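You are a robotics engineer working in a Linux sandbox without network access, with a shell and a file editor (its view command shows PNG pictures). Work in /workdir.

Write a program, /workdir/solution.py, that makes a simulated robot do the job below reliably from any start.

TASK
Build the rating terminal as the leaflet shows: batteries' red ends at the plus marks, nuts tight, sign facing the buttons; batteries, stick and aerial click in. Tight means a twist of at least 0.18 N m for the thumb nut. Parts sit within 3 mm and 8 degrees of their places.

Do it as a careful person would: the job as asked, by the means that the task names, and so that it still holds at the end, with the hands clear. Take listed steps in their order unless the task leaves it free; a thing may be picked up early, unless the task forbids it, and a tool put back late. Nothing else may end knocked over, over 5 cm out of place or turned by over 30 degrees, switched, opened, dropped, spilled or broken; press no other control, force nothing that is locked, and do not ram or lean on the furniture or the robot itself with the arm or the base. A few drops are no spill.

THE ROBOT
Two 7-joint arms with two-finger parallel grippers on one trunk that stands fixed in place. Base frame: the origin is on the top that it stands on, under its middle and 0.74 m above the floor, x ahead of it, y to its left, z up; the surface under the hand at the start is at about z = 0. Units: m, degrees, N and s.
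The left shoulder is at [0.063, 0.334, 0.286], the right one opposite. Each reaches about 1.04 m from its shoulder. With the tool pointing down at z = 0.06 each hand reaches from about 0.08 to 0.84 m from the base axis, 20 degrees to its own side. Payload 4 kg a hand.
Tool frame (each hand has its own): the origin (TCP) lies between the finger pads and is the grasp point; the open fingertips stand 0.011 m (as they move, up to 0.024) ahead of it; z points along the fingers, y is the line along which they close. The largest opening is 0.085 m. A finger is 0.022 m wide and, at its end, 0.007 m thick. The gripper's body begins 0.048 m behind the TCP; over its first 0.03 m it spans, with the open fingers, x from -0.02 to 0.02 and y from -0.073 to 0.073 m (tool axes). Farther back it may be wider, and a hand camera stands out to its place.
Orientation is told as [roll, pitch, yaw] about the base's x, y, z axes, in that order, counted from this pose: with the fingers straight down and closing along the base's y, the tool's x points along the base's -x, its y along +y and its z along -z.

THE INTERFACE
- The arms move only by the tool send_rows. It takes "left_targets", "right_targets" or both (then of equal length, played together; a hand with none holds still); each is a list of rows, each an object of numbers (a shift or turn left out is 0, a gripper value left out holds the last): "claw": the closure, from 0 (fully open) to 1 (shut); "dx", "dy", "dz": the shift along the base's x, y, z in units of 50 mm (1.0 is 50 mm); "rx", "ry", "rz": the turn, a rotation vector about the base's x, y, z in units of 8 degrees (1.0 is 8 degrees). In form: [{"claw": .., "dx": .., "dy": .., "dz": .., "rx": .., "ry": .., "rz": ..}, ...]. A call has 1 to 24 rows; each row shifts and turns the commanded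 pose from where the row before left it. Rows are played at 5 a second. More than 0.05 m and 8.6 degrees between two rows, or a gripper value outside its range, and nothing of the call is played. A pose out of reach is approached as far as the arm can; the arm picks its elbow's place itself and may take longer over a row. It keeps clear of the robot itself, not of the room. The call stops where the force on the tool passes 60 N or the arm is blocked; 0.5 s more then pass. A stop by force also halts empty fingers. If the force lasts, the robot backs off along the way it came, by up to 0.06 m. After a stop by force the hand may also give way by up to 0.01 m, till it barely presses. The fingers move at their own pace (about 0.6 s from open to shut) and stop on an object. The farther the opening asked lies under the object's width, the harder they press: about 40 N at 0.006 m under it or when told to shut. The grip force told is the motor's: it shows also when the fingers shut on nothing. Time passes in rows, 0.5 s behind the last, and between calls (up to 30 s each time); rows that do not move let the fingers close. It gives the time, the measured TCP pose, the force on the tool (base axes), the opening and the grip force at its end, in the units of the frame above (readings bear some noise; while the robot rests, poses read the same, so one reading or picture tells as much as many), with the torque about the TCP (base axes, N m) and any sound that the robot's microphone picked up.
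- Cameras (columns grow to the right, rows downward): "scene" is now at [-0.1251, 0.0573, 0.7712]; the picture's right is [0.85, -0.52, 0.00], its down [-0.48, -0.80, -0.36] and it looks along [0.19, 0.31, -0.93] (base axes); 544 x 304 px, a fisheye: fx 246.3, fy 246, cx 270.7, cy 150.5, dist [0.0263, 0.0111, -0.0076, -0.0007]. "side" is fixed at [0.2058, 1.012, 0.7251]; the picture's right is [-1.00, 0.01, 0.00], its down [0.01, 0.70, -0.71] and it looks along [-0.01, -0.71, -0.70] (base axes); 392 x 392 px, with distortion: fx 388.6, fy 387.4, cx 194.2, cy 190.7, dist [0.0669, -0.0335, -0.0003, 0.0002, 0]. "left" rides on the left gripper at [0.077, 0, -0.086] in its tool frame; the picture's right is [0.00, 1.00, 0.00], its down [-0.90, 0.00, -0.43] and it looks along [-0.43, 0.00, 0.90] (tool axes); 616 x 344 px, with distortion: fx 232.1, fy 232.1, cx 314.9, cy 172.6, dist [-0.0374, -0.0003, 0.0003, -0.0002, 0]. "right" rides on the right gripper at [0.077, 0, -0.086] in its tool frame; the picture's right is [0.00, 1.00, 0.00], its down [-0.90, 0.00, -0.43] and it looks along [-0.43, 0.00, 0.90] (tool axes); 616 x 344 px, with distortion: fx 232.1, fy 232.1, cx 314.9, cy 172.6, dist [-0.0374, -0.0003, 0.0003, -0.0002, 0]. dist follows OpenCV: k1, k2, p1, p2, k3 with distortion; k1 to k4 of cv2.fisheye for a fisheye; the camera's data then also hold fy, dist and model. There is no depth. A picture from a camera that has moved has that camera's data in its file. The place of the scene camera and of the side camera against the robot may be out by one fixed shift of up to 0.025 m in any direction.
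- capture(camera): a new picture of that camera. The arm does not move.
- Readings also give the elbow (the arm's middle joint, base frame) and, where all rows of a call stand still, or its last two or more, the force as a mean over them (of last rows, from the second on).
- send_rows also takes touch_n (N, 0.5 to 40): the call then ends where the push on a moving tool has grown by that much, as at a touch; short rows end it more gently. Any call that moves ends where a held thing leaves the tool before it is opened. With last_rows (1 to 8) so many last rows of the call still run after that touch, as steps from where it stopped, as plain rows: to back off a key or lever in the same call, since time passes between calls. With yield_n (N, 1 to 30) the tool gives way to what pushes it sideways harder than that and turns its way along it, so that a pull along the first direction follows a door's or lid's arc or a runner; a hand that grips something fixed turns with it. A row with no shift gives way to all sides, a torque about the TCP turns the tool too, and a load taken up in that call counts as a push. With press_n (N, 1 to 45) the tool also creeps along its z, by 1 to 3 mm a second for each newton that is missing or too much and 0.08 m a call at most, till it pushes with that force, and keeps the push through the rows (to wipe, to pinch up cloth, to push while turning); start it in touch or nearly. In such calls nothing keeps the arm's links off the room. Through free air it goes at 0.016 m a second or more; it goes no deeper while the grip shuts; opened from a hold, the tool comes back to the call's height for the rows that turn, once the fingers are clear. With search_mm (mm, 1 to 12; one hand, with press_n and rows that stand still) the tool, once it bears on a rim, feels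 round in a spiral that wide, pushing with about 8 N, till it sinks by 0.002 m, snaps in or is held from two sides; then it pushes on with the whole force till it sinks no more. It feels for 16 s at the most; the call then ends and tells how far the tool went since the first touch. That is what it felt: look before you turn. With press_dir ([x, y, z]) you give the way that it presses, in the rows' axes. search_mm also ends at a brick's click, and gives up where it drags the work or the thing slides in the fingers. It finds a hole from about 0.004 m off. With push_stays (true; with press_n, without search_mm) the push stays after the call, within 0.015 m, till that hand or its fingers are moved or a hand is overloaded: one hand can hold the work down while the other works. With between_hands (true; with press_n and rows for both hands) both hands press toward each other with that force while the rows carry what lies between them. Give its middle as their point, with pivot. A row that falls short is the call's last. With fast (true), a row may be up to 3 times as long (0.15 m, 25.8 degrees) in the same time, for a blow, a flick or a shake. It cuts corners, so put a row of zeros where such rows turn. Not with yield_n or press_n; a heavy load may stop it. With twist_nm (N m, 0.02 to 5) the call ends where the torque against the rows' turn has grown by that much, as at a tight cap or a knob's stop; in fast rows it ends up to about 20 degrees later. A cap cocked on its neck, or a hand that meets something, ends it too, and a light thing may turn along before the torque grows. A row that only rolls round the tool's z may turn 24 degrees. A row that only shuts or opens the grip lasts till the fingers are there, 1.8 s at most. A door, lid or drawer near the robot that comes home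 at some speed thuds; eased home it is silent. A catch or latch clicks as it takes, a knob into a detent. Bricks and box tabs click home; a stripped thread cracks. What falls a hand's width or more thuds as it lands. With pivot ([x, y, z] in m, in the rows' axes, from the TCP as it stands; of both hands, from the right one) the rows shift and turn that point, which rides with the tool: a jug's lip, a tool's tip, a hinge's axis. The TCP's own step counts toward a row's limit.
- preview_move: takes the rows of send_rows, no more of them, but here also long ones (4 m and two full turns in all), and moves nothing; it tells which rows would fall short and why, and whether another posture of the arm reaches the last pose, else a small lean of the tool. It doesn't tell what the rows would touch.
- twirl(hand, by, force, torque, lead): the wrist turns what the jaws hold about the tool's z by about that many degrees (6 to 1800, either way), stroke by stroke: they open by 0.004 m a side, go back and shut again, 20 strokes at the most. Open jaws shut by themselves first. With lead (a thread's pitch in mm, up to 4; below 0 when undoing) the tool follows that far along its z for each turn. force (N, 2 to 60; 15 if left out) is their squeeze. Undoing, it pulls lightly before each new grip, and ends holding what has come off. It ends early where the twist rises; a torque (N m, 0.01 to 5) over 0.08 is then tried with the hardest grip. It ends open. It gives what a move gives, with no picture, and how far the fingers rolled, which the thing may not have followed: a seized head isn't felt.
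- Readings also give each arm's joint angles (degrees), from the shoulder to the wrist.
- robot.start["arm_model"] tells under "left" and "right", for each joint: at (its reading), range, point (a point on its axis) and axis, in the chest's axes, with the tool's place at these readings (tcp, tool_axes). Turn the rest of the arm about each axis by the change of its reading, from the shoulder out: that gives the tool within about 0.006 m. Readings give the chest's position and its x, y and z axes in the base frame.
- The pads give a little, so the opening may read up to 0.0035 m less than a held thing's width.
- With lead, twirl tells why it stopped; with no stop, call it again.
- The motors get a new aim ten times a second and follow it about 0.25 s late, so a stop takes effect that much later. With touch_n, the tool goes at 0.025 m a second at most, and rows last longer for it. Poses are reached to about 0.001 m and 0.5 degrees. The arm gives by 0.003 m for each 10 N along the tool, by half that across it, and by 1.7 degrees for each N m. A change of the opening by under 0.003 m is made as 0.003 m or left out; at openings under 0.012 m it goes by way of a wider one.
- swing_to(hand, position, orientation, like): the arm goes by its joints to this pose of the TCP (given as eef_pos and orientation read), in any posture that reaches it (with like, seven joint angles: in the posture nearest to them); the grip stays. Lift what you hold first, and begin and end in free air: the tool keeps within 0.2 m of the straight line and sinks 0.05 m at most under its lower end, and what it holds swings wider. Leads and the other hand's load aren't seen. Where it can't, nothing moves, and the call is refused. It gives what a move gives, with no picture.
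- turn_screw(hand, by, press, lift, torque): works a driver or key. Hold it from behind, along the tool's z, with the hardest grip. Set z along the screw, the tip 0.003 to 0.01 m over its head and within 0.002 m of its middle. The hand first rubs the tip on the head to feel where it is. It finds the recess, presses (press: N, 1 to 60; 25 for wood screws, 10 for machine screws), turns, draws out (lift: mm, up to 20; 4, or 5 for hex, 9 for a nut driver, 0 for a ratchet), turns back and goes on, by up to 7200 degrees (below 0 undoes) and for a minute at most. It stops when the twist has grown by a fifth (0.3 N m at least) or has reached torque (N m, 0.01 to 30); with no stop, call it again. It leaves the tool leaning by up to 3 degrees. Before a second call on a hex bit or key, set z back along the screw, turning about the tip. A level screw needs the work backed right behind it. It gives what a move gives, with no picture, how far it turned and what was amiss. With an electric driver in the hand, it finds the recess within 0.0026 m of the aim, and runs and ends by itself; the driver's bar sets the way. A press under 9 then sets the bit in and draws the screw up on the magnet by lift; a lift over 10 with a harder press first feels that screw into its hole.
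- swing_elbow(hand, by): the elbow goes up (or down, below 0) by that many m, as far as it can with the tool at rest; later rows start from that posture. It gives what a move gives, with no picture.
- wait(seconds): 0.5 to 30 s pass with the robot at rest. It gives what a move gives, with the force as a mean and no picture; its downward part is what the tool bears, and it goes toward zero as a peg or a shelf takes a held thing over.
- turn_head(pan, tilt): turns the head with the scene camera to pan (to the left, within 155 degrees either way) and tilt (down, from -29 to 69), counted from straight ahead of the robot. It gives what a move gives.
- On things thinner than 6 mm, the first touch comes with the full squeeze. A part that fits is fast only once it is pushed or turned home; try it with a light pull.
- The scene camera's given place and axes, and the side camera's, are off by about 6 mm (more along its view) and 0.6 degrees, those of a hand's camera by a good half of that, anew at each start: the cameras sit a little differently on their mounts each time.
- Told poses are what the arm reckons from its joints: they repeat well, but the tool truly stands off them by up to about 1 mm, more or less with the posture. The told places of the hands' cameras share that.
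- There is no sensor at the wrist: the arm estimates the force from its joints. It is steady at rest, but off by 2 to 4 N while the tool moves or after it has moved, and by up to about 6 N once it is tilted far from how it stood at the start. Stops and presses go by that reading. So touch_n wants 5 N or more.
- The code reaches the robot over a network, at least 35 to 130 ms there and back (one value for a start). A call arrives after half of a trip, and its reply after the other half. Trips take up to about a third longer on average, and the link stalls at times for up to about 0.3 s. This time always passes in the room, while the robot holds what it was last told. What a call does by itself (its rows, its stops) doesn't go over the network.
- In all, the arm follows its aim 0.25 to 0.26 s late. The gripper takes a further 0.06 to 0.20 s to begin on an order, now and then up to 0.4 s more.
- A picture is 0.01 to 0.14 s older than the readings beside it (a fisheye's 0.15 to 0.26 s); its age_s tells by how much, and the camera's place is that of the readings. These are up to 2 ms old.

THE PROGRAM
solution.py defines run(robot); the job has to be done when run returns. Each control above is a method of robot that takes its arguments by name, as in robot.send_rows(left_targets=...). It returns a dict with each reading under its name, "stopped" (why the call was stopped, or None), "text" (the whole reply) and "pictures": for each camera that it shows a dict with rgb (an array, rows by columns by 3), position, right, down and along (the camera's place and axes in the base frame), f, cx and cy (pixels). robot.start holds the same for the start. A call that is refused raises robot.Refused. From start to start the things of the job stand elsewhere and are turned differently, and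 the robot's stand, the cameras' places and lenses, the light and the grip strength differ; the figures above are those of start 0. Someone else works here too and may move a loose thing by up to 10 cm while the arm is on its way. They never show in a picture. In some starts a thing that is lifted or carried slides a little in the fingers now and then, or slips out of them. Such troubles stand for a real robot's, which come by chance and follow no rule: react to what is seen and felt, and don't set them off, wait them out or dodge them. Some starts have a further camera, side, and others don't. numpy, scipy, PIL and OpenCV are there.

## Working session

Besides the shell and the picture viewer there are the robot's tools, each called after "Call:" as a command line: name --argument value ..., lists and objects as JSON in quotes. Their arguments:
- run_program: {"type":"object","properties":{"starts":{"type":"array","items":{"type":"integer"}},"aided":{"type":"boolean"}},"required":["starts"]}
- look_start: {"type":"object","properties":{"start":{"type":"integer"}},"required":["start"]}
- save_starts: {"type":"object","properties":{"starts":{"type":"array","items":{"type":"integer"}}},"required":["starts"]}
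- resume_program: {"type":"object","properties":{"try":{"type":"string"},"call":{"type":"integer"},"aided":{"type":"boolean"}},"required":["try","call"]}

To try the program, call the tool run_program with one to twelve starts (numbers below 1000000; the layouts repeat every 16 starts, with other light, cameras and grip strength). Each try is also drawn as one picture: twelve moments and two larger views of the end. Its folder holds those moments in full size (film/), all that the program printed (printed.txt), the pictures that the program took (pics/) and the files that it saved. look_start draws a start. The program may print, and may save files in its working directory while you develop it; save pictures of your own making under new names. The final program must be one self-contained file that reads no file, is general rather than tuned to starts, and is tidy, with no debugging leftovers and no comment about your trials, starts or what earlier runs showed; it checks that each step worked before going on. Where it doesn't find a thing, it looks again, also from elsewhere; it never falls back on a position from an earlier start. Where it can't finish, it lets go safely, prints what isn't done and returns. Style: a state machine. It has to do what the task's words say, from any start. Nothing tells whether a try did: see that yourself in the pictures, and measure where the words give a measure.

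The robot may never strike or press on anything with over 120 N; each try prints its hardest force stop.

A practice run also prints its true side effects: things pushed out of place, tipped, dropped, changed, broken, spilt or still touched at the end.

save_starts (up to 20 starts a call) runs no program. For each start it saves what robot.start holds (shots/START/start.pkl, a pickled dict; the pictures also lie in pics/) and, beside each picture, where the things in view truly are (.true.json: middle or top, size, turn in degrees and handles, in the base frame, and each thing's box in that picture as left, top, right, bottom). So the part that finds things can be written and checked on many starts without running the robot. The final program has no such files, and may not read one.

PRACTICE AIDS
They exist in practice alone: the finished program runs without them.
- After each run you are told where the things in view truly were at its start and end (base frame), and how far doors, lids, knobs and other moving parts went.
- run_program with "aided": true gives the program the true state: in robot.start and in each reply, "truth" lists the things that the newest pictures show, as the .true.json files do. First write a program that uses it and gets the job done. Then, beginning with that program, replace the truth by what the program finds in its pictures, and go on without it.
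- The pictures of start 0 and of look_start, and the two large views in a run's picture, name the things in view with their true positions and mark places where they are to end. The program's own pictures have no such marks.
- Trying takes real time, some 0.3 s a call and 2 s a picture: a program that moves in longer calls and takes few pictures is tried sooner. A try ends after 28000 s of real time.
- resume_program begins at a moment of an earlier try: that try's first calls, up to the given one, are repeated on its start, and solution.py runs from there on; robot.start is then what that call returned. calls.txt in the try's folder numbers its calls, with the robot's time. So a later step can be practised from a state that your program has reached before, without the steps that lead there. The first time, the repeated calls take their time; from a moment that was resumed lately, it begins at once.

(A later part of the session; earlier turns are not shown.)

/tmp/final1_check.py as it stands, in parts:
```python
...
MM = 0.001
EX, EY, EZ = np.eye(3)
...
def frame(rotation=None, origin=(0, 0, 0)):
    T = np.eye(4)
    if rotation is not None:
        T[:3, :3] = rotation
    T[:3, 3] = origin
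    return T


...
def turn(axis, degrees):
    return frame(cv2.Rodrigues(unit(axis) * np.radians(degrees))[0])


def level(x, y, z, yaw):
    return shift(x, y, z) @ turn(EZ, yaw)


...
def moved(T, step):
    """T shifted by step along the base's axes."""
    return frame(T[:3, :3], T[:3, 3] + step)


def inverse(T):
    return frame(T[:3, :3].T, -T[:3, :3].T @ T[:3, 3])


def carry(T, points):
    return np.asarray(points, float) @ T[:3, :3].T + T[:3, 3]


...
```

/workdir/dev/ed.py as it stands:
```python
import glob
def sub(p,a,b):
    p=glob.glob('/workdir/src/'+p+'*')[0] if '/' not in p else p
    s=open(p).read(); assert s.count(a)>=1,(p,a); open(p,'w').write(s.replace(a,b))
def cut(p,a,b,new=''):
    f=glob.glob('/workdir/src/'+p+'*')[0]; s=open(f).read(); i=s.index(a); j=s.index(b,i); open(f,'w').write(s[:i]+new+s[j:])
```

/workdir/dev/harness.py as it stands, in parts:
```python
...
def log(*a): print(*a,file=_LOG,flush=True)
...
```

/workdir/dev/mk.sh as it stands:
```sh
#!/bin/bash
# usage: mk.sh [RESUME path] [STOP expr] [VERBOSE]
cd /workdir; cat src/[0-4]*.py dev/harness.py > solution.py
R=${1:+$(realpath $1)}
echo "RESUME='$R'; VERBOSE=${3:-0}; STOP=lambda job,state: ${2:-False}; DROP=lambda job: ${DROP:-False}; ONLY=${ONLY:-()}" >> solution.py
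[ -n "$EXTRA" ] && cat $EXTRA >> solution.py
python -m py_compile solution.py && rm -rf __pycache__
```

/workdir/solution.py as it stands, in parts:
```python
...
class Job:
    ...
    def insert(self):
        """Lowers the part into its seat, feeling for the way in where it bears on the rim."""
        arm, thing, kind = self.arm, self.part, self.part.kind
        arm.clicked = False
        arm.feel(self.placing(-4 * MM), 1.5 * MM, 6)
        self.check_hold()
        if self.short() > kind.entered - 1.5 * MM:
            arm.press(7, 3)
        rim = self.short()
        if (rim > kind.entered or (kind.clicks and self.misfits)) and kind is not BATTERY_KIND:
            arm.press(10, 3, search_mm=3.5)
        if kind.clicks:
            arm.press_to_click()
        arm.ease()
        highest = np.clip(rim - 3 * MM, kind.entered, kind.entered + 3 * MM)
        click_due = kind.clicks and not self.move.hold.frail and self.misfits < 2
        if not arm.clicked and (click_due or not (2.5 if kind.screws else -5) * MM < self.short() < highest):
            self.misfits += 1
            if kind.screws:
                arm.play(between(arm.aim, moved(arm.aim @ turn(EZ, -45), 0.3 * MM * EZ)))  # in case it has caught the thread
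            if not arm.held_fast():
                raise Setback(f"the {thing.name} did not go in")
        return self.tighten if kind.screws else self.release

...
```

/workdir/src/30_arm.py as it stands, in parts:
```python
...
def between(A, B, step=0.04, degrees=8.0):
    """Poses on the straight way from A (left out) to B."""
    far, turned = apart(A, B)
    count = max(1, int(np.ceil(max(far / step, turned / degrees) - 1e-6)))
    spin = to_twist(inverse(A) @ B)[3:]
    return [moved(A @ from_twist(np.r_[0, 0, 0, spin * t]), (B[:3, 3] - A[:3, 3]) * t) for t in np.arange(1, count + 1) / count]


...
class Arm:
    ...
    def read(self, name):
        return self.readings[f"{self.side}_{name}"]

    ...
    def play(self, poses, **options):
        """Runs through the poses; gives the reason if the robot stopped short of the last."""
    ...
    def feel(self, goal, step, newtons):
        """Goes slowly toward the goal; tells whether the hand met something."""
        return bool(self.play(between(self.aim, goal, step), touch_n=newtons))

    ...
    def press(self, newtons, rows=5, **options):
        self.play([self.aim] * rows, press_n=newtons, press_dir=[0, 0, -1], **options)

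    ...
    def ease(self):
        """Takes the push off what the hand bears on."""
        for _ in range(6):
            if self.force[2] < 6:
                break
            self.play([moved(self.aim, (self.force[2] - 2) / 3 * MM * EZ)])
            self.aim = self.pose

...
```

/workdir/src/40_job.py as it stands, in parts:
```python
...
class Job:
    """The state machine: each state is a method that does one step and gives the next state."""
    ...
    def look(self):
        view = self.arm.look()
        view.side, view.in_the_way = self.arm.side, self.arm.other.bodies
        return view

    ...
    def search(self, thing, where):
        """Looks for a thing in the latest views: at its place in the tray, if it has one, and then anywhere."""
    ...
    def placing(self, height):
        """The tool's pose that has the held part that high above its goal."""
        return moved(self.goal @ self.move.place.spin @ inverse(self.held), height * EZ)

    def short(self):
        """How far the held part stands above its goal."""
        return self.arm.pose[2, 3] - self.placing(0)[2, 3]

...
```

```bash
cd /workdir && cat > /tmp/x_p.py <<'EOF'
def _tr2(job,tag):
    job.look()
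    T={t['name']:t for t in job.robot.truth}
    s,p=T.get('counter sign'),T.get('face plate')
    if tag=='0': print(s); print(p)
    if s and p:
        P=level(*p['centre'],p['yaw'])
        print(tag,'sign in plate',np.round(carry(inverse(P),np.array(s['centre']))*1e3-(0,46,0),2),'yaw',round(s['yaw']-p['yaw'],2),'tilt',s['tilt'],'short',round(job.short()*1e3,1),job.arm.force)
def insert(job):
    arm=job.arm
    _tr2(job,'0')
    arm.feel(job.placing(-4 * MM), 1.5 * MM, 6); arm.press(7,3); _tr2(job,'rim')
    base=arm.aim
    for deg in (1,-1,2,-2):
        arm.play([moved(turn(EZ,d)@frame(base[:3,:3]),arm.aim[:3,3]) for d in (deg/2,deg,deg)],press_n=6,press_dir=[0,0,-1]); _tr2(job,f'yaw{deg}')
    return None
Job.insert=insert
EOF
EXTRA=/tmp/x_p.py dev/mk.sh runs/054_start131/states/0658_insert.pkl; echo ok
```

```text
ok
```

Call:
resume_program --try "054_start131" --call 658 --aided true

```text
start 131: the program ran to its end; ended at 1191 s after 12 calls; force stops 0; side effects: rt sign is still touched; picture: runs/055_start131/film.png
truly, at the start (base frame, m): terminal case middle [0.242, 0.405, 0.022], turned -100.0 degrees; switch board middle [0.396, 0.703, 0.02], turned -89.0 degrees; face plate middle [0.209, 0.749, 0.025], turned -172.0 degrees; one-star button middle [0.215, 0.025, 0.02], turned -90.0 degrees; two-star button middle [0.107, 0.253, 0.015], turned 16.0 degrees; three-star button middle [0.088, -0.053, 0.015], turned -139.0 degrees; four-star button middle [0.215, 0.125, 0.02], turned -90.0 degrees; five-star button middle [0.025, 0.151, 0.015], turned 33.0 degrees; counter sign middle [0.38, 0.075, 0.05], turned -90.0 degrees; battery middle [0.412, 0.267, 0.007], turned -108.0 degrees; battery middle [0.368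, 0.337, 0.007], turned -83.0 degrees; battery middle [0.452, 0.032, 0.007], turned -25.0 degrees; thumb nut middle [0.323, 0.12, 0.019], turned -90.0 degrees; thumb nut middle [0.326, -0.021, 0.019], turned -106.0 degrees; memory stick middle [0.37, 0.165, 0.025], turned -90.0 degrees; aerial middle [0.37, -0.015, 0.052], turned -90.0 degrees
truly, at the end (base frame, m): terminal case middle [0.243, 0.403, 0.022], turned -100.0 degrees; switch board middle [0.209, 0.41, 0.018], turned -100.0 degrees; face plate middle [0.242, 0.403, 0.04], turned -100.0 degrees; one-star button middle [0.224, 0.493, 0.032], turned 66.0 degrees; two-star button middle [0.217, 0.451, 0.032], turned 111.0 degrees; three-star button middle [0.21, 0.41, 0.032], turned -14.0 degrees; four-star button middle [0.202, 0.368, 0.032], turned -114.0 degrees; five-star button middle [0.195, 0.327, 0.032], turned 23.0 degrees; counter sign middle [0.288, 0.397, 0.087], turned -102.0 degrees; battery middle [0.29, 0.463, 0.019], turned -101.0 degrees; battery middle [0.278, 0.397, 0.019], turned -100.0 degrees; battery middle [0.266, 0.331, 0.019], turned -101.0 degrees; thumb nut middle [0.258, 0.286, 0.041], turned -79.0 degrees; thumb nut middle [0.298, 0.508, 0.041], turned 27.0 degrees; memory stick middle [0.3, 0.462, 0.06], turned -101.0 degrees; aerial middle [0.276, 0.329, 0.078], turned 49.0 degrees
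{'name': 'counter sign', 'centre': [0.288, 0.397, 0.089], 'size': [0.07, 0.004, 0.075], 'yaw': -100.0, 'tilt': 2, 'foot_top_z': [0.051, 0.128]}
{'name': 'face plate', 'centre': [0.242, 0.403, 0.04], 'size': [0.27, 0.14, 0.02], 'yaw': -100.0, 'tilt': 0, 'foot_top_z': [0.03, 0.05]}
0 sign in plate [-2.08  0.34 49.  ] yaw 0.0 tilt 2 short 17.3 [ 0.5 -0.9  0.7]
rim sign in plate [-2.08  0.34 47.  ] yaw 0.0 tilt 2 short 14.5 [ 1.6 -1.6  6.6]
yaw1 sign in plate [-2.08  0.34 46.  ] yaw 1.0 tilt 2 short 14.4 [ 0.  -1.2  7.4]
yaw-1 sign in plate [-2.08  0.34 47.  ] yaw -1.0 tilt 2 short 14.8 [ 0.  -1.   8.1]
yaw2 sign in plate [-2.08  0.34 46.  ] yaw 1.0 tilt 2 short 14.6 [-2.6  0.1  7.6]
yaw-2 sign in plate [-2.08  0.34 47.  ] yaw -2.0 tilt 2 short 14.6 [-0.7 -0.2  4.5]
fitted 14 time 1191.3
```

```bash
cd /workdir && cat > /tmp/s.py <<'EOF'
import re,glob,numpy as np
for d in sorted(glob.glob('runs/04[4-7]_*')+glob.glob('runs/054_*')):
    try: t=open(d+'/log.txt').read()
    except: continue
    if 'approach sign' not in t: continue
    t=t[t.index('approach sign'):]
    m=re.search(r'\] (release|recover)',t); t=t[:m.start()] if m else t
    if 'insert' not in t or 'STAGE' in t: continue
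    f=[(float(q),np.fromstring(a,sep=' '),np.fromstring(b,sep=' ')) for q,a,b in re.findall(r'held q=([\d.]+) d \[(.*?)\] \[(.*?)\]',t)]
    mv=re.search(r'move (\w)\w+ seat cost \S+ tilt (\S+)',t)
    s=re.search(r'first touch: \[(.*?)\]',t)
    pr='press_n' in t
    print(d[9:].replace('start',''),mv.group(1),mv.group(2),'q',[q for q,_,_ in f],'x',[float(a[0]) for _,a,_ in f],'z %.1f'%sum(a[2] for _,a,_ in f),'pitch %.1f'%sum(b[1] for _,_,b in f),'PRESS' if pr else '',np.round(np.fromstring(s.group(1),sep=',')*1e3,1) if s else '')
EOF
python /tmp/s.py | tr -d ',' 
```

```text
80 r 10 q [0.69 0.94 0.92] x [0.8 -0.1 0.3] z 0.8 pitch -0.6  
81 r 10 q [0.73 0.95 0.97] x [-0.3 -0.1 0.2] z 0.3 pitch 0.9  
82 r 10 q [0.84 0.87 0.94] x [0.7 -0.1 -0.1] z 0.2 pitch 0.4 PRESS [ 1.5 -0.7 -0.3]
83 l 00 q [0.76 0.95 0.91] x [0.4 -0.1 -0.2] z 0.0 pitch -0.4  
85 r 00 q [0.87 0.95 0.96] x [0.7 -0.0 -0.0] z 0.1 pitch 0.5 PRESS 
87 r 10 q [0.7 0.94 0.94] x [0.1 -0.2 -0.3] z -0.5 pitch -0.8  
91 r 10 q [0.72 0.95 0.96] x [0.2 -0.0 -0.0] z 0.0 pitch 0.3  
93 r 00 q [0.78 0.67 0.71] x [0.4 -0.0 0.7] z 0.8 pitch -0.3 PRESS [2.1 2.4 0.2]
94 r 00 q [0.77 0.96 0.96] x [0.1 0.0 -0.0] z 0.2 pitch 0.6 PRESS [ -1.8   0.2 -13.4]
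103 r 10 q [0.77 0.95 0.97] x [0.3 -0.2 0.0] z -0.3 pitch 0.1  
88 r 00 q [0.83 0.94 0.98] x [0.8 0.3 -0.2] z -0.3 pitch 0.6  
89 r 4545 q [0.0 0.67 0.53 0.55 0.54 0.67] x [0.0 -0.5 -0.1 -0.3 0.2 -2.9] z -1.2 pitch -10.6 PRESS [  0.5  -1.2 -13.7]
92 r 10 q [0.8 0.95 0.95] x [0.5 0.3 0.0] z 0.2 pitch 1.2 PRESS [  0.6   0.3 -13.2]
95 r 10 q [0.73 0.94 0.96] x [0.4 -0.2 0.0] z 0.3 pitch 0.6 PRESS [-0.2 -0.4 -0.5]
96 r 10 q [0.67 0.96 0.97] x [0.8 0.1 0.0] z -0.1 pitch 0.6  
97 r 10 q [0.95 0.8 0.73] x [-0.0 0.4 0.1] z 1.5 pitch 2.3 PRESS [ 1.3  2.4 -0.7]
98 r 00 q [0.74 0.94 0.78] x [0.6 0.0 0.2] z 0.1 pitch 0.6 PRESS 
99 l 10 q [0.87 0.96 0.96] x [0.5 0.2 -0.1] z 0.0 pitch 0.2  
101 r 10 q [0.73 0.93 0.95] x [-0.2 -0.2 0.1] z -0.1 pitch 1.3 PRESS [-0.4  0.5 -0.1]
104 r 00 q [0.65 0.95 0.97] x [-0.1 -0.1 -0.0] z -0.8 pitch -0.6 PRESS [ -1.1   0.8 -12.8]
105 r 00 q [0.77 0.95 0.92] x [0.9 -0.1 -0.3] z 0.0 pitch 0.1  
106 r 00 q [0.84 0.92 0.91] x [0.9 0.1 -0.2] z -0.1 pitch 0.5  
107 r 00 q [0.79 0.95 0.96] x [-0.1 -0.1 -0.1] z 0.2 pitch 0.2  
108 r 00 q [0.66 0.95 0.96] x [0.5 -0.1 -0.1] z 0.4 pitch 0.5  
109 r 20 q [0.75 0.73 0.9] x [-1.9 1.5 0.4] z 2.2 pitch 0.5 PRESS [ -1.8  -0.9 -12.7]
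110 r 20 q [0.91 0.89 0.72] x [0.7 0.2 0.1] z 0.1 pitch 0.8 PRESS [ -1.6   0.2 -12.8]
111 r 20 q [0.69 0.8 0.78] x [0.5 0.2 -0.2] z 0.9 pitch 0.9  
116 r 10 q [0.62 0.64 0.95 0.96] x [-0.5 -0.3 -0.1 0.0] z -0.7 pitch 2.4  
122 r 00 q [0.91 0.94 0.96] x [0.2 -0.1 -0.0] z 0.0 pitch 0.2  
124 r 10 q [0.86 0.88 0.96] x [0.6 0.1 -0.0] z 0.5 pitch 0.3  
127 r 10 q [0.64 0.64 0.94 0.95] x [0.1 2.0 -0.1 0.1] z 0.5 pitch 4.6  
128 r 10 q [0.67 0.95 0.96] x [0.8 -0.2 0.0] z 0.1 pitch 0.5  
129 r 00 q [0.75 0.93 0.81] x [0.4 -0.1 -0.1] z 0.0 pitch 0.9  
130 r 10 q [0.89 0.93 0.97] x [0.5 -0.1 0.1] z 0.1 pitch 0.3 PRESS [  0.    0.1 -13.2]
131 l 00 q [0.75 0.92 0.96] x [1.9 -0.3 -0.1] z -0.4 pitch 1.3 PRESS [-0.6  0.1 -1.2]
132 r 10 q [0.76 0.95 0.91] x [0.3 -0.0 -0.2] z 0.0 pitch -0.4  
133 r 00 q [0.9 0.94 0.96] x [0.8 -0.2 -0.1] z -0.4 pitch 0.1  
134 r 00 q [0.87 0.93 0.97] x [-0.3 0.1 0.1] z 0.1 pitch 0.7  
135 r 10 q [0.7 0.94 0.75] x [1.4 0.0 0.0] z 0.4 pitch 0.4  
136 r 10 q [0.76 0.94 0.96] x [-0.1 -0.0 -0.0] z 0.7 pitch 0.3  
137 r 10 q [0.88 0.9 0.97] x [0.6 0.2 -0.3] z -0.2 pitch -0.4  
138 r 00 q [0.93 0.94 0.97] x [-0.0 -0.0 0.0] z 0.2 pitch 0.7  
```

```bash
cd /workdir && cat > /tmp/x_p.py <<'EOF'
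def slide(job):
    arm=job.arm; along=job.goal[:3,0]; rim=job.short(); start=arm.aim; n=0
    for k in (1,2,3,4,5,6,3,0,-1,-2,-3,-4,-5,-6):
        arm.play([moved(start,0.6*MM*k*along+(arm.aim-start)[2,3]*EZ)]*2,press_n=6,press_dir=[0,0,-1]); n+=1
        if job.short()<rim-3*MM: break
    return n,k
def insert(job):
    arm=job.arm; top=arm.aim; along,across=job.goal[:3,0],job.goal[:3,1]
    for mode,dx,dy in [('s6',0,0),('slide',0,0),('s6',4.2,0),('slide',4.2,0),('s6',-1,.3),('slide',-1,.3),('s3.5',1,0),('s3.5',3,0),('slide',1,.8),('slide',3.5,-.8)]:
        off=(dx*along+dy*across)*MM
        arm.play([moved(top,off)]*2)
        arm.feel(moved(job.placing(-4 * MM),off), 1.5 * MM, 6)
        if job.short()>8*MM: arm.press(7,3)
        rim=job.short(); t=job.robot.t; r=''
        if rim>8*MM:
            if mode=='slide': r=slide(job)
            else: arm.press(10,3,search_mm=float(mode[1:]))
        print(mode,dx,dy,'rim %.1f -> %.1f'%(rim*1e3,job.short()*1e3),r,'at %.1f %.1f'%tuple((arm.pose-top)[:3,3]@job.goal[:3,:2]*1e3),arm.force,round(job.robot.t-t))
        arm.ease(); arm.play(between(arm.aim,moved(arm.aim,(top-arm.aim)[2,3]*EZ),.004))
    return None
Job.insert=insert
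EOF
EXTRA=/tmp/x_p.py dev/mk.sh runs/054_start131/states/0658_insert.pkl; echo ok
```

```text
ok
```

Call:
resume_program --try "054_start131" --call 658

```text
start 131: the program ran to its end; ended at 1371 s after 101 calls; force stops 0; side effects: rt sign is still touched; picture: runs/056_start131/film.png
truly, at the start (base frame, m): terminal case middle [0.242, 0.405, 0.022], turned -100.0 degrees; switch board middle [0.396, 0.703, 0.02], turned -89.0 degrees; face plate middle [0.209, 0.749, 0.025], turned -172.0 degrees; one-star button middle [0.215, 0.025, 0.02], turned -90.0 degrees; two-star button middle [0.107, 0.253, 0.015], turned 16.0 degrees; three-star button middle [0.088, -0.053, 0.015], turned -139.0 degrees; four-star button middle [0.215, 0.125, 0.02], turned -90.0 degrees; five-star button middle [0.025, 0.151, 0.015], turned 33.0 degrees; counter sign middle [0.38, 0.075, 0.05], turned -90.0 degrees; battery middle [0.412, 0.267, 0.007], turned -108.0 degrees; battery middle [0.368, 0.337, 0.007], turned -83.0 degrees; battery middle [0.452, 0.032, 0.007], turned -25.0 degrees; thumb nut middle [0.323, 0.12, 0.019], turned -90.0 degrees; thumb nut middle [0.326, -0.021, 0.019], turned -106.0 degrees; memory stick middle [0.37, 0.165, 0.025], turned -90.0 degrees; aerial middle [0.37, -0.015, 0.052], turned -90.0 degrees
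truly, at the end (base frame, m): terminal case middle [0.243, 0.403, 0.022], turned -100.0 degrees; face plate middle [0.242, 0.403, 0.04], turned -100.0 degrees; one-star button middle [0.224, 0.493, 0.032], turned 66.0 degrees; two-star button middle [0.217, 0.451, 0.032], turned 111.0 degrees; three-star button middle [0.21, 0.41, 0.032], turned -14.0 degrees; four-star button middle [0.202, 0.368, 0.032], turned -114.0 degrees; five-star button middle [0.195, 0.327, 0.032], turned 23.0 degrees; counter sign middle [0.289, 0.402, 0.091], turned -100.0 degrees; thumb nut middle [0.259, 0.286, 0.041], turned -79.0 degrees; thumb nut middle [0.298, 0.508, 0.041], turned 27.0 degrees; memory stick middle [0.3, 0.462, 0.06], turned -101.0 degrees; aerial middle [0.276, 0.329, 0.078], turned 49.0 degrees; leaflet middle [0.584, 0.39, 0.133], turned -80.0 degrees; plate rest middle [0.311, 0.701, 0.007], turned -89.0 degrees; parts holder middle [0.295, 0.075, 0.015], turned -90.0 degrees
s6 0 0 rim 13.8 -> 0.9  at 1.4 0.2 [0.9 0.1 0.7] 14
slide 0 0 rim 13.0 -> 8.3 (8, 0) at 3.4 -0.1 [-1.7 -7.4  4.3] 8
s6 4.2 0 rim 12.4 -> 11.2  at 0.0 -1.9 [ 1.7 -3.3  9.4] 17
slide 4.2 0 rim 2.8 -> 2.8  at 5.3 -0.9 [ 2.7 -2.2  1.2] 0
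s6 -1 0.3 rim 12.2 -> 11.4  at -4.1 -0.5 [ 1.4 -3.5 10.6] 17
slide -1 0.3 rim 11.3 -> 11.6 (14, -6) at -3.9 -0.7 [ 0.8 -3.4  6.2] 14
s3.5 1 0 rim 10.6 -> 9.5  at 1.1 -0.0 [ 1.4 -4.1  7.1] 17
s3.5 3 0 rim 9.6 -> 8.0  at 3.1 -0.4 [-0.1  0.8  7.9] 17
slide 1 0.8 rim 8.7 -> 9.3 (14, -6) at -2.1 0.0 [ 0.2 -1.   9.1] 14
slide 3.5 -0.8 rim 8.3 -> 8.8 (14, -6) at -0.1 -0.2 [-0.2 -5.3  6.7] 14
fitted 14 time 1370.6
```

```bash
cd /workdir && cat > /tmp/e.py <<'EOF'
exec(open('dev/ed.py').read())
sub('40','''arm.press(10, 3, search_mm=3.5)''','''arm.press(10, 3, search_mm=6 if self.misfits % 2 else 3.5)''')
EOF
python /tmp/e.py; cp -r src /tmp/src_bak17; cat src/[0-4]*.py > solution.py; cp solution.py /tmp/final2.py; python -m py_compile solution.py && rm -rf __pycache__; wc -l solution.py; awk 'length>140' solution.py | wc -l; grep -n "open(\|print(\|pickle\|truth" solution.py | cut -c1-150
```

```text
2545 solution.py
0
1138:def sign_print(evidence, T):
1951:        if thing is self.sign and sign_print(Evidence(self.views, others), pose) < 1.2:
2529:        print(f"Not done: {', '.join(undone)} ({self.failed})." if undone else "The terminal is built.")
```

Call:
run_program --starts '[139,140,141,142,143,144,145,146,147,148,149,150]'

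```text
start 139: the program ran to its end; ended at 1217 s after 647 calls; force stops 0; side effects: none; picture: runs/057_start139/film.png
truly, at the start (base frame, m): terminal case middle [0.269, 0.263, 0.022], turned -96.0 degrees; switch board middle [0.313, 0.62, 0.02], turned -77.0 degrees; face plate middle [0.117, 0.61, 0.024], turned -44.0 degrees; one-star button middle [0.215, -0.075, 0.02], turned -90.0 degrees; two-star button middle [0.09, 0.135, 0.015], turned -52.0 degrees; three-star button middle [0.146, -0.118, 0.015], turned 88.0 degrees; four-star button middle [0.215, 0.025, 0.02], turned -90.0 degrees; five-star button middle [0.074, 0.045, 0.015], turned 83.0 degrees; counter sign middle [0.38, -0.025, 0.05], turned -90.0 degrees; battery middle [0.42, -0.142, 0.013], turned 153.0 degrees; battery middle [0.437, -0.091, 0.007], turned -45.0 degrees; battery middle [0.308, -0.18, 0.007], turned 76.0 degrees; thumb nut middle [0.323, 0.02, 0.019], turned -90.0 degrees; thumb nut middle [0.301, -0.103, 0.019], turned 51.0 degrees; memory stick middle [0.37, 0.065, 0.025], turned -90.0 degrees; aerial middle [0.37, -0.115, 0.052], turned -90.0 degrees
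truly, at the end (base frame, m): terminal case middle [0.269, 0.263, 0.022], turned -97.0 degrees; switch board middle [0.235, 0.266, 0.018], turned -97.0 degrees; face plate middle [0.269, 0.262, 0.04], turned -97.0 degrees; one-star button middle [0.245, 0.35, 0.032], turned 20.0 degrees; two-star button middle [0.24, 0.308, 0.032], turned -73.0 degrees; three-star button middle [0.235, 0.267, 0.032], turned 141.0 degrees; four-star button middle [0.23, 0.225, 0.032], turned -82.0 degrees; five-star button middle [0.225, 0.183, 0.032], turned 91.0 degrees; counter sign middle [0.312, 0.256, 0.073], turned -97.0 degrees; battery middle [0.304, 0.258, 0.019], turned -96.0 degrees; battery middle [0.297, 0.192, 0.019], turned -96.0 degrees; battery middle [0.312, 0.325, 0.019], turned -98.0 degrees; thumb nut middle [0.291, 0.146, 0.041], turned -126.0 degrees; thumb nut middle [0.318, 0.37, 0.041], turned 141.0 degrees; memory stick middle [0.322, 0.323, 0.06], turned -98.0 degrees; aerial middle [0.306, 0.19, 0.078], turned -53.0 degrees
The terminal is built.

start 140: the program ran to its end; ended at 1346 s after 724 calls; force stops 0; side effects: none; picture: runs/057_start140/film.png
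truly, at the start (base frame, m): terminal case middle [0.255, 0.341, 0.022], turned 180.0 degrees; switch board middle [0.265, 0.623, 0.02], turned -91.0 degrees; face plate middle [0.097, 0.599, 0.024], turned -75.0 degrees; one-star button middle [0.215, 0.025, 0.02], turned -90.0 degrees; two-star button middle [0.205, 0.217, 0.015], turned -27.0 degrees; three-star button middle [0.121, -0.041, 0.015], turned 144.0 degrees; four-star button middle [0.135, 0.187, 0.015], turned -16.0 degrees; five-star button middle [0.035, 0.079, 0.015], turned -98.0 degrees; counter sign middle [0.38, 0.075, 0.05], turned -90.0 degrees; battery middle [0.253, -0.09, 0.007], turned 42.0 degrees; battery middle [0.425, 0.103, 0.007], turned 106.0 degrees; battery middle [0.441, -0.023, 0.007], turned 30.0 degrees; thumb nut middle [0.323, 0.095, 0.019], turned 21.0 degrees; thumb nut middle [0.306, -0.022, 0.019], turned 116.0 degrees; memory stick middle [0.37, 0.165, 0.025], turned -90.0 degrees; aerial middle [0.37, -0.015, 0.052], turned -90.0 degrees
truly, at the end (base frame, m): terminal case middle [0.296, 0.341, 0.022], turned -156.0 degrees; switch board middle [0.282, 0.372, 0.018], turned 24.0 degrees; face plate middle [0.297, 0.341, 0.04], turned -156.0 degrees; one-star button middle [0.359, 0.406, 0.032], turned 9.0 degrees; two-star button middle [0.321, 0.389, 0.032], turned -70.0 degrees; three-star button middle [0.282, 0.372, 0.032], turned -87.0 degrees; four-star button middle [0.244, 0.355, 0.032], turned 40.0 degrees; five-star button middle [0.205, 0.338, 0.032], turned 136.0 degrees; counter sign middle [0.315, 0.3, 0.074], turned -156.0 degrees; battery middle [0.372, 0.335, 0.019], turned -157.0 degrees; battery middle [0.25, 0.28, 0.02], turned -155.0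 degrees; battery middle [0.311, 0.308, 0.019], turned -156.0 degrees; thumb nut middle [0.208, 0.262, 0.041], turned 67.0 degrees; thumb nut middle [0.414, 0.354, 0.041], turned 10.0 degrees; memory stick middle [0.378, 0.327, 0.06], turned -156.0 degrees; aerial middle [0.255, 0.272, 0.078], turned -66.0 degrees
The terminal is built.

start 141: the program ran to its end; ended at 1607 s after 895 calls; force stops 0; side effects: none; picture: runs/057_start141/film.png
truly, at the start (base frame, m): terminal case middle [0.281, 0.27, 0.022], turned -84.0 degrees; switch board middle [0.321, 0.584, 0.02], turned -98.0 degrees; face plate middle [0.195, 0.601, 0.024], turned -98.0 degrees; one-star button middle [0.233, -0.101, 0.02], turned -90.0 degrees; two-star button middle [0.064, 0.191, 0.015], turned -125.0 degrees; three-star button middle [0.122, -0.09, 0.015], turned -127.0 degrees; four-star button middle [0.234, -0.001, 0.02], turned -90.0 degrees; five-star button middle [0.043, 0.097, 0.015], turned -51.0 degrees; counter sign middle [0.398, -0.052, 0.05], turned -90.0 degrees; battery middle [0.471, 0.058, 0.007], turned 94.0 degrees; battery middle [0.158, -0.191, 0.007], turned -127.0 degrees; battery middle [0.152, 0.077, 0.007], turned -126.0 degrees; thumb nut middle [0.348, 0.086, 0.012], turned 179.0 degrees; thumb nut middle [0.341, -0.097, 0.019], turned -90.0 degrees; memory stick middle [0.389, 0.038, 0.025], turned -90.0 degrees; aerial middle [0.388, -0.142, 0.052], turned -90.0 degrees
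truly, at the end (base frame, m): terminal case middle [0.28, 0.27, 0.022], turned -84.0 degrees; switch board middle [0.247, 0.266, 0.018], turned -84.0 degrees; face plate middle [0.281, 0.27, 0.04], turned -84.0 degrees; one-star button middle [0.238, 0.35, 0.032], turned 21.0 degrees; two-star button middle [0.242, 0.308, 0.032], turned -90.0 degrees; three-star button middle [0.247, 0.266, 0.032], turned -76.0 degrees; four-star button middle [0.251, 0.225, 0.032], turned -84.0 degrees; five-star button middle [0.256, 0.183, 0.032], turned -75.0 degrees; counter sign middle [0.325, 0.275, 0.074], turned -84.0 degrees; battery middle [0.323, 0.207, 0.019], turned -85.0 degrees; battery middle [0.309, 0.34, 0.019], turned -84.0 degrees; battery middle [0.316, 0.273, 0.019], turned -85.0 degrees; thumb nut middle [0.328, 0.161, 0.041], turned 60.0 degrees; thumb nut middle [0.304, 0.386, 0.041], turned -110.0 degrees; memory stick middle [0.319, 0.342, 0.06], turned -85.0 degrees; aerial middle [0.333, 0.208, 0.078], turned -55.0 degrees
The terminal is built.

start 142: the program ran to its end; ended at 1188 s after 636 calls; force stops 0; side effects: none; picture: runs/057_start142/film.png
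truly, at the start (base frame, m): terminal case middle [0.252, 0.167, 0.022], turned -91.0 degrees; switch board middle [0.362, 0.482, 0.02], turned -85.0 degrees; face plate middle [0.235, 0.471, 0.024], turned -85.0 degrees; one-star button middle [0.21, -0.26, 0.016], turned 8.0 degrees; two-star button middle [0.039, 0.121, 0.015], turned 122.0 degrees; three-star button middle [0.178, -0.323, 0.015], turned -170.0 degrees; four-star button middle [0.215, -0.075, 0.02], turned -90.0 degrees; five-star button middle [0.07, -0.128, 0.015], turned 123.0 degrees; counter sign middle [0.38, -0.125, 0.05], turned -90.0 degrees; battery middle [0.455, -0.133, 0.007], turned -131.0 degrees; battery middle [0.467, -0.08, 0.007], turned 67.0 degrees; battery middle [0.128, -0.093, 0.007], turned 104.0 degrees; thumb nut middle [0.317, -0.065, 0.019], turned 11.0 degrees; thumb nut middle [0.291, -0.214, 0.019], turned 92.0 degrees; memory stick middle [0.37, -0.035, 0.025], turned -90.0 degrees; aerial middle [0.37, -0.215, 0.052], turned -90.0 degrees
truly, at the end (base frame, m): terminal case middle [0.252, 0.166, 0.022], turned -90.0 degrees; switch board middle [0.218, 0.166, 0.018], turned -91.0 degrees; face plate middle [0.252, 0.166, 0.04], turned -91.0 degrees; one-star button middle [0.219, 0.25, 0.032], turned -110.0 degrees; two-star button middle [0.219, 0.208, 0.032], turned 107.0 degrees; three-star button middle [0.218, 0.166, 0.032], turned 54.0 degrees; four-star button middle [0.218, 0.124, 0.032], turned -76.0 degrees; five-star button middle [0.217, 0.082, 0.032], turned 153.0 degrees; counter sign middle [0.299, 0.165, 0.074], turned -91.0 degrees; battery middle [0.288, 0.166, 0.019], turned -89.0 degrees; battery middle [0.287, 0.099, 0.019], turned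 -92.0 degrees; battery middle [0.288, 0.233, 0.019], turned -90.0 degrees; thumb nut middle [0.289, 0.279, 0.041], turned 17.0 degrees; thumb nut middle [0.287, 0.053, 0.041], turned 117.0 degrees; memory stick middle [0.3, 0.233, 0.06], turned -90.0 degrees; aerial middle [0.298, 0.098, 0.078], turned -46.0 degrees
The terminal is built.

start 143: the program ran to its end; ended at 1233 s after 674 calls; force stops 0; side effects: none; picture: runs/057_start143/film.png
truly, at the start (base frame, m): terminal case middle [0.273, 0.259, 0.022], turned -86.0 degrees; switch board middle [0.383, 0.571, 0.02], turned -95.0 degrees; face plate middle [0.23, 0.583, 0.024], turned 85.0 degrees; one-star button middle [0.094, -0.006, 0.015], turned -46.0 degrees; two-star button middle [0.232, 0.062, 0.02], turned -91.0 degrees; three-star button middle [0.113, -0.105, 0.015], turned -22.0 degrees; four-star button middle [0.053, 0.117, 0.015], turned -28.0 degrees; five-star button middle [0.231, -0.038, 0.02], turned -91.0 degrees; counter sign middle [0.396, -0.039, 0.05], turned -91.0 degrees; battery middle [0.147, 0.14, 0.007], turned -147.0 degrees; battery middle [0.393, 0.233, 0.007], turned -17.0 degrees; battery middle [0.39, 0.175, 0.007], turned -48.0 degrees; thumb nut middle [0.34, 0.006, 0.019], turned -91.0 degrees; thumb nut middle [0.339, -0.084, 0.019], turned -91.0 degrees; memory stick middle [0.387, 0.051, 0.025], turned -91.0 degrees; aerial middle [0.386, -0.129, 0.052], turned -91.0 degrees
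truly, at the end (base frame, m): terminal case middle [0.272, 0.26, 0.022], turned -86.0 degrees; switch board middle [0.237, 0.257, 0.018], turned -86.0 degrees; face plate middle [0.272, 0.26, 0.04], turned -86.0 degrees; one-star button middle [0.232, 0.341, 0.032], turned 139.0 degrees; two-star button middle [0.235, 0.299, 0.032], turned -73.0 degrees; three-star button middle [0.237, 0.257, 0.032], turned 12.0 degrees; four-star button middle [0.24, 0.215, 0.032], turned 7.0 degrees; five-star button middle [0.243, 0.173, 0.032], turned -86.0 degrees; counter sign middle [0.319, 0.263, 0.074], turned -86.0 degrees; battery middle [0.312, 0.195, 0.019], turned -87.0 degrees; battery middle [0.303, 0.329, 0.019], turned -87.0 degrees; battery middle [0.307, 0.262, 0.019], turned -87.0 degrees; thumb nut middle [0.315, 0.149, 0.041], turned -114.0 degrees; thumb nut middle [0.3, 0.375, 0.041], turned -128.0 degrees; memory stick middle [0.313, 0.33, 0.06], turned -87.0 degrees; aerial middle [0.322, 0.196, 0.078], turned -57.0 degrees
The terminal is built.

start 144: the program ran to its end; ended at 1353 s after 768 calls; force stops 0; side effects: none; picture: runs/057_start144/film.png
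truly, at the start (base frame, m): terminal case middle [0.303, 0.271, 0.022], turned -71.0 degrees; switch board middle [0.373, 0.579, 0.02], turned -92.0 degrees; face plate middle [0.183, 0.601, 0.024], turned -153.0 degrees; one-star button middle [0.114, -0.076, 0.015], turned -27.0 degrees; two-star button middle [0.145, 0.188, 0.015], turned 175.0 degrees; three-star button middle [0.215, -0.125, 0.02], turned -90.0 degrees; four-star button middle [0.087, 0.032, 0.015], turned 72.0 degrees; five-star button middle [0.215, -0.025, 0.02], turned -90.0 degrees; counter sign middle [0.38, -0.025, 0.05], turned -90.0 degrees; battery middle [0.138, 0.246, 0.007], turned -24.0 degrees; battery middle [0.397, 0.06, 0.019], turned 98.0 degrees; battery middle [0.194, -0.188, 0.007], turned -90.0 degrees; thumb nut middle [0.281, 0.02, 0.019], turned -9.0 degrees; thumb nut middle [0.296, -0.053, 0.019], turned -127.0 degrees; memory stick middle [0.37, 0.065, 0.025], turned -90.0 degrees; aerial middle [0.37, -0.115, 0.052], turned -90.0 degrees
truly, at the end (base frame, m): terminal case middle [0.302, 0.271, 0.022], turned -71.0 degrees; switch board middle [0.27, 0.26, 0.018], turned -71.0 degrees; face plate middle [0.303, 0.27, 0.04], turned -71.0 degrees; one-star button middle [0.243, 0.339, 0.032], turned 53.0 degrees; two-star button middle [0.256, 0.299, 0.032], turned 179.0 degrees; three-star button middle [0.271, 0.26, 0.032], turned -11.0 degrees; four-star button middle [0.284, 0.22, 0.032], turned 104.0 degrees; five-star button middle [0.297, 0.18, 0.032], turned -71.0 degrees; counter sign middle [0.346, 0.285, 0.074], turned -71.0 degrees; battery middle [0.315, 0.346, 0.019], turned -72.0 degrees; battery middle [0.336, 0.282, 0.019], turned -70.0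 degrees; battery middle [0.358, 0.219, 0.019], turned -70.0 degrees; thumb nut middle [0.373, 0.176, 0.041], turned 16.0 degrees; thumb nut middle [0.3, 0.389, 0.041], turned 158.0 degrees; memory stick middle [0.325, 0.348, 0.06], turned -72.0 degrees; aerial middle [0.368, 0.222, 0.078], turned -58.0 degrees
The terminal is built.

start 145: the program ran to its end; ended at 1156 s after 645 calls; force stops 0; side effects: none; picture: runs/057_start145/film.png
truly, at the start (base frame, m): terminal case middle [0.245, 0.266, 0.022], turned -88.0 degrees; switch board middle [0.308, 0.558, 0.02], turned -116.0 degrees; face plate middle [0.203, 0.642, 0.024], turned -112.0 degrees; one-star button middle [0.083, -0.002, 0.015], turned 107.0 degrees; two-star button middle [0.226, 0.083, 0.02], turned -93.0 degrees; three-star button middle [0.101, -0.161, 0.015], turned -85.0 degrees; four-star button middle [0.224, 0.034, 0.02], turned -93.0 degrees; five-star button middle [0.222, -0.016, 0.02], turned -93.0 degrees; counter sign middle [0.386, -0.024, 0.05], turned -93.0 degrees; battery middle [0.122, 0.116, 0.007], turned -52.0 degrees; battery middle [0.455, -0.046, 0.007], turned 30.0 degrees; battery middle [0.345, 0.069, 0.019], turned -97.0 degrees; thumb nut middle [0.296, 0.056, 0.019], turned -142.0 degrees; thumb nut middle [0.232, -0.11, 0.019], turned -101.0 degrees; memory stick middle [0.38, 0.066, 0.025], turned -93.0 degrees; aerial middle [0.372, -0.113, 0.052], turned -93.0 degrees
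truly, at the end (base frame, m): terminal case middle [0.25, 0.263, 0.022], turned -92.0 degrees; switch board middle [0.216, 0.265, 0.018], turned 88.0 degrees; face plate middle [0.249, 0.263, 0.04], turned -93.0 degrees; one-star button middle [0.219, 0.349, 0.032], turned 60.0 degrees; two-star button middle [0.217, 0.307, 0.032], turned -96.0 degrees; three-star button middle [0.216, 0.265, 0.032], turned 139.0 degrees; four-star button middle [0.214, 0.223, 0.032], turned -80.0 degrees; five-star button middle [0.212, 0.181, 0.032], turned -80.0 degrees; counter sign middle [0.295, 0.26, 0.074], turned -93.0 degrees; battery middle [0.285, 0.262, 0.019], turned -93.0 degrees; battery middle [0.288, 0.329, 0.019], turned -92.0 degrees; battery middle [0.283, 0.195, 0.019], turned -93.0 degrees; thumb nut middle [0.281, 0.149, 0.041], turned -178.0 degrees; thumb nut middle [0.29, 0.374, 0.041], turned -67.0 degrees; memory stick middle [0.299, 0.328, 0.06], turned -94.0 degrees; aerial middle [0.292, 0.193, 0.078], turned -50.0 degrees
The terminal is built.

start 146: the program ran to its end; ended at 2030 s after 1157 calls; force stops 0; side effects: none; picture: runs/057_start146/film.png
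truly, at the start (base frame, m): terminal case middle [0.253, 0.193, 0.022], turned 11.0 degrees; switch board middle [0.356, 0.427, 0.02], turned -75.0 degrees; face plate middle [0.227, 0.464, 0.023], turned 107.0 degrees; one-star button middle [0.169, -0.078, 0.015], turned 69.0 degrees; two-star button middle [0.236, -0.061, 0.02], turned -90.0 degrees; three-star button middle [0.196, -0.251, 0.015], turned 166.0 degrees; four-star button middle [0.236, -0.111, 0.02], turned -90.0 degrees; five-star button middle [0.236, -0.161, 0.02], turned -90.0 degrees; counter sign middle [0.401, -0.16, 0.05], turned -90.0 degrees; battery middle [0.128, -0.029, 0.007], turned 24.0 degrees; battery middle [0.117, -0.225, 0.007], turned 34.0 degrees; battery middle [0.353, -0.317, 0.007], turned -18.0 degrees; thumb nut middle [0.344, -0.116, 0.019], turned -90.0 degrees; thumb nut middle [0.305, -0.231, 0.019], turned 25.0 degrees; memory stick middle [0.391, -0.071, 0.025], turned -90.0 degrees; aerial middle [0.391, -0.251, 0.052], turned -90.0 degrees
truly, at the end (base frame, m): terminal case middle [0.251, 0.182, 0.022], turned 18.0 degrees; switch board middle [0.262, 0.15, 0.018], turned -162.0 degrees; face plate middle [0.25, 0.181, 0.04], turned 18.0 degrees; one-star button middle [0.182, 0.123, 0.032], turned 87.0 degrees; two-star button middle [0.222, 0.137, 0.032], turned -86.0 degrees; three-star button middle [0.262, 0.15, 0.032], turned -126.0 degrees; four-star button middle [0.301, 0.163, 0.032], turned -43.0 degrees; five-star button middle [0.341, 0.176, 0.032], turned -40.0 degrees; counter sign middle [0.235, 0.225, 0.074], turned 18.0 degrees; battery middle [0.176, 0.195, 0.019], turned 18.0 degrees; battery middle [0.303, 0.237, 0.019], turned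 17.0 degrees; battery middle [0.239, 0.216, 0.019], turned 18.0 degrees; thumb nut middle [0.132, 0.18, 0.041], turned -136.0 degrees; thumb nut middle [0.347, 0.251, 0.041], turned 119.0 degrees; memory stick middle [0.171, 0.204, 0.06], turned 19.0 degrees; aerial middle [0.299, 0.246, 0.078], turned -40.0 degrees
The terminal is built.

start 147: the program ran to its end; ended at 1241 s after 669 calls; force stops 0; side effects: none; picture: runs/057_start147/film.png
truly, at the start (base frame, m): terminal case middle [0.242, 0.405, 0.022], turned -100.0 degrees; switch board middle [0.396, 0.703, 0.02], turned -89.0 degrees; face plate middle [0.209, 0.75, 0.025], turned -172.0 degrees; one-star button middle [0.215, 0.025, 0.02], turned -90.0 degrees; two-star button middle [0.107, 0.253, 0.015], turned 16.0 degrees; three-star button middle [0.088, -0.053, 0.015], turned -139.0 degrees; four-star button middle [0.215, 0.125, 0.02], turned -90.0 degrees; five-star button middle [0.025, 0.151, 0.015], turned 33.0 degrees; counter sign middle [0.38, 0.075, 0.05], turned -90.0 degrees; battery middle [0.412, 0.267, 0.007], turned -107.0 degrees; battery middle [0.368, 0.337, 0.007], turned -83.0 degrees; battery middle [0.452, 0.032, 0.007], turned -25.0 degrees; thumb nut middle [0.323, 0.12, 0.019], turned -90.0 degrees; thumb nut middle [0.326, -0.021, 0.019], turned -106.0 degrees; memory stick middle [0.37, 0.165, 0.025], turned -90.0 degrees; aerial middle [0.37, -0.015, 0.052], turned -90.0 degrees
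truly, at the end (base frame, m): terminal case middle [0.242, 0.404, 0.022], turned -100.0 degrees; switch board middle [0.208, 0.41, 0.018], turned -100.0 degrees; face plate middle [0.242, 0.404, 0.04], turned -100.0 degrees; one-star button middle [0.223, 0.493, 0.032], turned 80.0 degrees; two-star button middle [0.216, 0.451, 0.032], turned 111.0 degrees; three-star button middle [0.209, 0.41, 0.032], turned -14.0 degrees; four-star button middle [0.201, 0.369, 0.032], turned -115.0 degrees; five-star button middle [0.194, 0.327, 0.032], turned 39.0 degrees; counter sign middle [0.286, 0.396, 0.073], turned -100.0 degrees; battery middle [0.289, 0.464, 0.019], turned -100.0 degrees; battery middle [0.266, 0.332, 0.02], turned -102.0 degrees; battery middle [0.277, 0.398, 0.019], turned -101.0 degrees; thumb nut middle [0.257, 0.287, 0.041], turned -92.0 degrees; thumb nut middle [0.297, 0.509, 0.041], turned -25.0 degrees; memory stick middle [0.299, 0.463, 0.06], turned -100.0 degrees; aerial middle [0.275, 0.33, 0.078], turned -103.0 degrees
The terminal is built.

start 148: the program ran to its end; ended at 1185 s after 650 calls; force stops 0; side effects: none; picture: runs/057_start148/film.png
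truly, at the start (base frame, m): terminal case middle [0.305, 0.256, 0.022], turned -91.0 degrees; switch board middle [0.361, 0.526, 0.02], turned -87.0 degrees; face plate middle [0.206, 0.604, 0.022], turned 115.0 degrees; one-star button middle [0.042, 0.072, 0.015], turned -179.0 degrees; two-star button middle [0.105, 0.058, 0.015], turned -18.0 degrees; three-star button middle [0.131, -0.147, 0.015], turned 149.0 degrees; four-star button middle [0.215, 0.025, 0.02], turned -90.0 degrees; five-star button middle [0.215, -0.025, 0.02], turned -90.0 degrees; counter sign middle [0.38, -0.025, 0.05], turned -90.0 degrees; battery middle [0.129, 0.229, 0.007], turned 129.0 degrees; battery middle [0.321, -0.211, 0.007], turned 94.0 degrees; battery middle [0.275, 0.052, 0.019], turned 173.0 degrees; thumb nut middle [0.334, 0.05, 0.019], turned 5.0 degrees; thumb nut middle [0.333, -0.108, 0.019], turned 16.0 degrees; memory stick middle [0.37, 0.065, 0.025], turned -90.0 degrees; aerial middle [0.37, -0.115, 0.052], turned -90.0 degrees
truly, at the end (base frame, m): terminal case middle [0.305, 0.255, 0.022], turned -91.0 degrees; switch board middle [0.271, 0.256, 0.018], turned -91.0 degrees; face plate middle [0.305, 0.256, 0.04], turned -90.0 degrees; one-star button middle [0.272, 0.34, 0.032], turned -90.0 degrees; two-star button middle [0.271, 0.299, 0.032], turned -34.0 degrees; three-star button middle [0.271, 0.257, 0.032], turned 178.0 degrees; four-star button middle [0.27, 0.215, 0.032], turned -75.0 degrees; five-star button middle [0.27, 0.173, 0.032], turned -74.0 degrees; counter sign middle [0.351, 0.255, 0.074], turned -90.0 degrees; battery middle [0.34, 0.188, 0.019], turned -91.0 degrees; battery middle [0.341, 0.255, 0.019], turned -91.0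 degrees; battery middle [0.342, 0.322, 0.019], turned -89.0 degrees; thumb nut middle [0.34, 0.142, 0.041], turned -27.0 degrees; thumb nut middle [0.342, 0.368, 0.041], turned 43.0 degrees; memory stick middle [0.352, 0.322, 0.06], turned -90.0 degrees; aerial middle [0.351, 0.189, 0.078], turned -61.0 degrees
The terminal is built.

start 149: the program ran to its end; ended at 1234 s after 663 calls; force stops 0; side effects: none; picture: runs/057_start149/film.png
truly, at the start (base frame, m): terminal case middle [0.32, 0.218, 0.022], turned 73.0 degrees; switch board middle [0.348, 0.581, 0.02], turned -76.0 degrees; face plate middle [0.225, 0.551, 0.024], turned -76.0 degrees; one-star button middle [0.215, -0.125, 0.02], turned -90.0 degrees; two-star button middle [0.121, 0.106, 0.015], turned 30.0 degrees; three-star button middle [0.287, -0.288, 0.015], turned -73.0 degrees; four-star button middle [0.173, -0.033, 0.015], turned 96.0 degrees; five-star button middle [0.126, -0.088, 0.015], turned 70.0 degrees; counter sign middle [0.38, -0.075, 0.05], turned -90.0 degrees; battery middle [0.123, -0.212, 0.007], turned 158.0 degrees; battery middle [0.302, 0.021, 0.019], turned 41.0 degrees; battery middle [0.455, -0.143, 0.007], turned 129.0 degrees; thumb nut middle [0.346, -0.056, 0.019], turned 29.0 degrees; thumb nut middle [0.291, -0.222, 0.007], turned -170.0 degrees; memory stick middle [0.37, 0.015, 0.025], turned -90.0 degrees; aerial middle [0.37, -0.165, 0.052], turned -90.0 degrees
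truly, at the end (base frame, m): terminal case middle [0.319, 0.217, 0.022], turned 73.0 degrees; switch board middle [0.352, 0.208, 0.018], turned -107.0 degrees; face plate middle [0.32, 0.218, 0.04], turned 73.0 degrees; one-star button middle [0.328, 0.127, 0.032], turned -62.0 degrees; two-star button middle [0.34, 0.168, 0.032], turned 14.0 degrees; three-star button middle [0.352, 0.208, 0.032], turned -43.0 degrees; four-star button middle [0.364, 0.248, 0.032], turned 40.0 degrees; five-star button middle [0.376, 0.288, 0.032], turned -172.0 degrees; counter sign middle [0.275, 0.231, 0.074], turned 73.0 degrees; battery middle [0.285, 0.228, 0.019], turned 72.0 degrees; battery middle [0.265, 0.164, 0.019], turned 74.0 degrees; battery middle [0.304, 0.292, 0.019], turned 73.0 degrees; thumb nut middle [0.252, 0.12, 0.041], turned -29.0 degrees; thumb nut middle [0.317, 0.336, 0.041], turned 149.0 degrees; memory stick middle [0.256, 0.167, 0.06], turned 74.0 degrees; aerial middle [0.295, 0.295, 0.078], turned -47.0 degrees
The terminal is built.

start 150: the program ran to its end; ended at 1978 s after 1227 calls; force stops 0; side effects: none; picture: runs/057_start150/film.png
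truly, at the start (base frame, m): terminal case middle [0.302, 0.067, 0.022], turned 101.0 degrees; switch board middle [0.449, 0.421, 0.02], turned -79.0 degrees; face plate middle [0.267, 0.409, 0.024], turned 180.0 degrees; one-star button middle [0.215, -0.275, 0.02], turned -90.0 degrees; two-star button middle [0.137, 0.014, 0.015], turned -168.0 degrees; three-star button middle [0.046, -0.171, 0.015], turned 70.0 degrees; four-star button middle [0.176, -0.173, 0.015], turned -146.0 degrees; five-star button middle [0.107, -0.162, 0.015], turned -179.0 degrees; counter sign middle [0.38, -0.225, 0.05], turned -90.0 degrees; battery middle [0.3, -0.217, 0.019], turned 179.0 degrees; battery middle [0.316, -0.394, 0.007], turned 1.0 degrees; battery middle [0.444, -0.234, 0.007], turned -124.0 degrees; thumb nut middle [0.271, -0.12, 0.019], turned -106.0 degrees; thumb nut middle [0.315, -0.279, 0.019], turned 136.0 degrees; memory stick middle [0.37, -0.135, 0.025], turned -90.0 degrees; aerial middle [0.37, -0.315, 0.052], turned -90.0 degrees
truly, at the end (base frame, m): terminal case middle [0.302, 0.067, 0.022], turned 101.0 degrees; switch board middle [0.336, 0.073, 0.018], turned -79.0 degrees; face plate middle [0.303, 0.067, 0.04], turned 101.0 degrees; one-star button middle [0.351, -0.009, 0.032], turned -67.0 degrees; two-star button middle [0.343, 0.032, 0.032], turned -177.0 degrees; three-star button middle [0.336, 0.074, 0.032], turned 49.0 degrees; four-star button middle [0.329, 0.115, 0.032], turned 2.0 degrees; five-star button middle [0.321, 0.156, 0.032], turned -157.0 degrees; counter sign middle [0.381, -0.227, 0.05], turned -90.0 degrees; battery middle [0.279, -0.005, 0.019], turned 100.0 degrees; battery middle [0.267, 0.061, 0.019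], turned 101.0 degrees; battery middle [0.255, 0.126, 0.019], turned 101.0 degrees; thumb nut middle [0.276, -0.09, 0.009], turned -135.0 degrees; thumb nut middle [0.288, -0.051, 0.041], turned 152.0 degrees; memory stick middle [0.371, -0.137, 0.025], turned -90.0 degrees; aerial middle [0.37, -0.317, 0.052], turned -90.0 degrees
Not done: thumb nut, memory stick, aerial, sign (the fingers met something on the way to the thumb nut).
```

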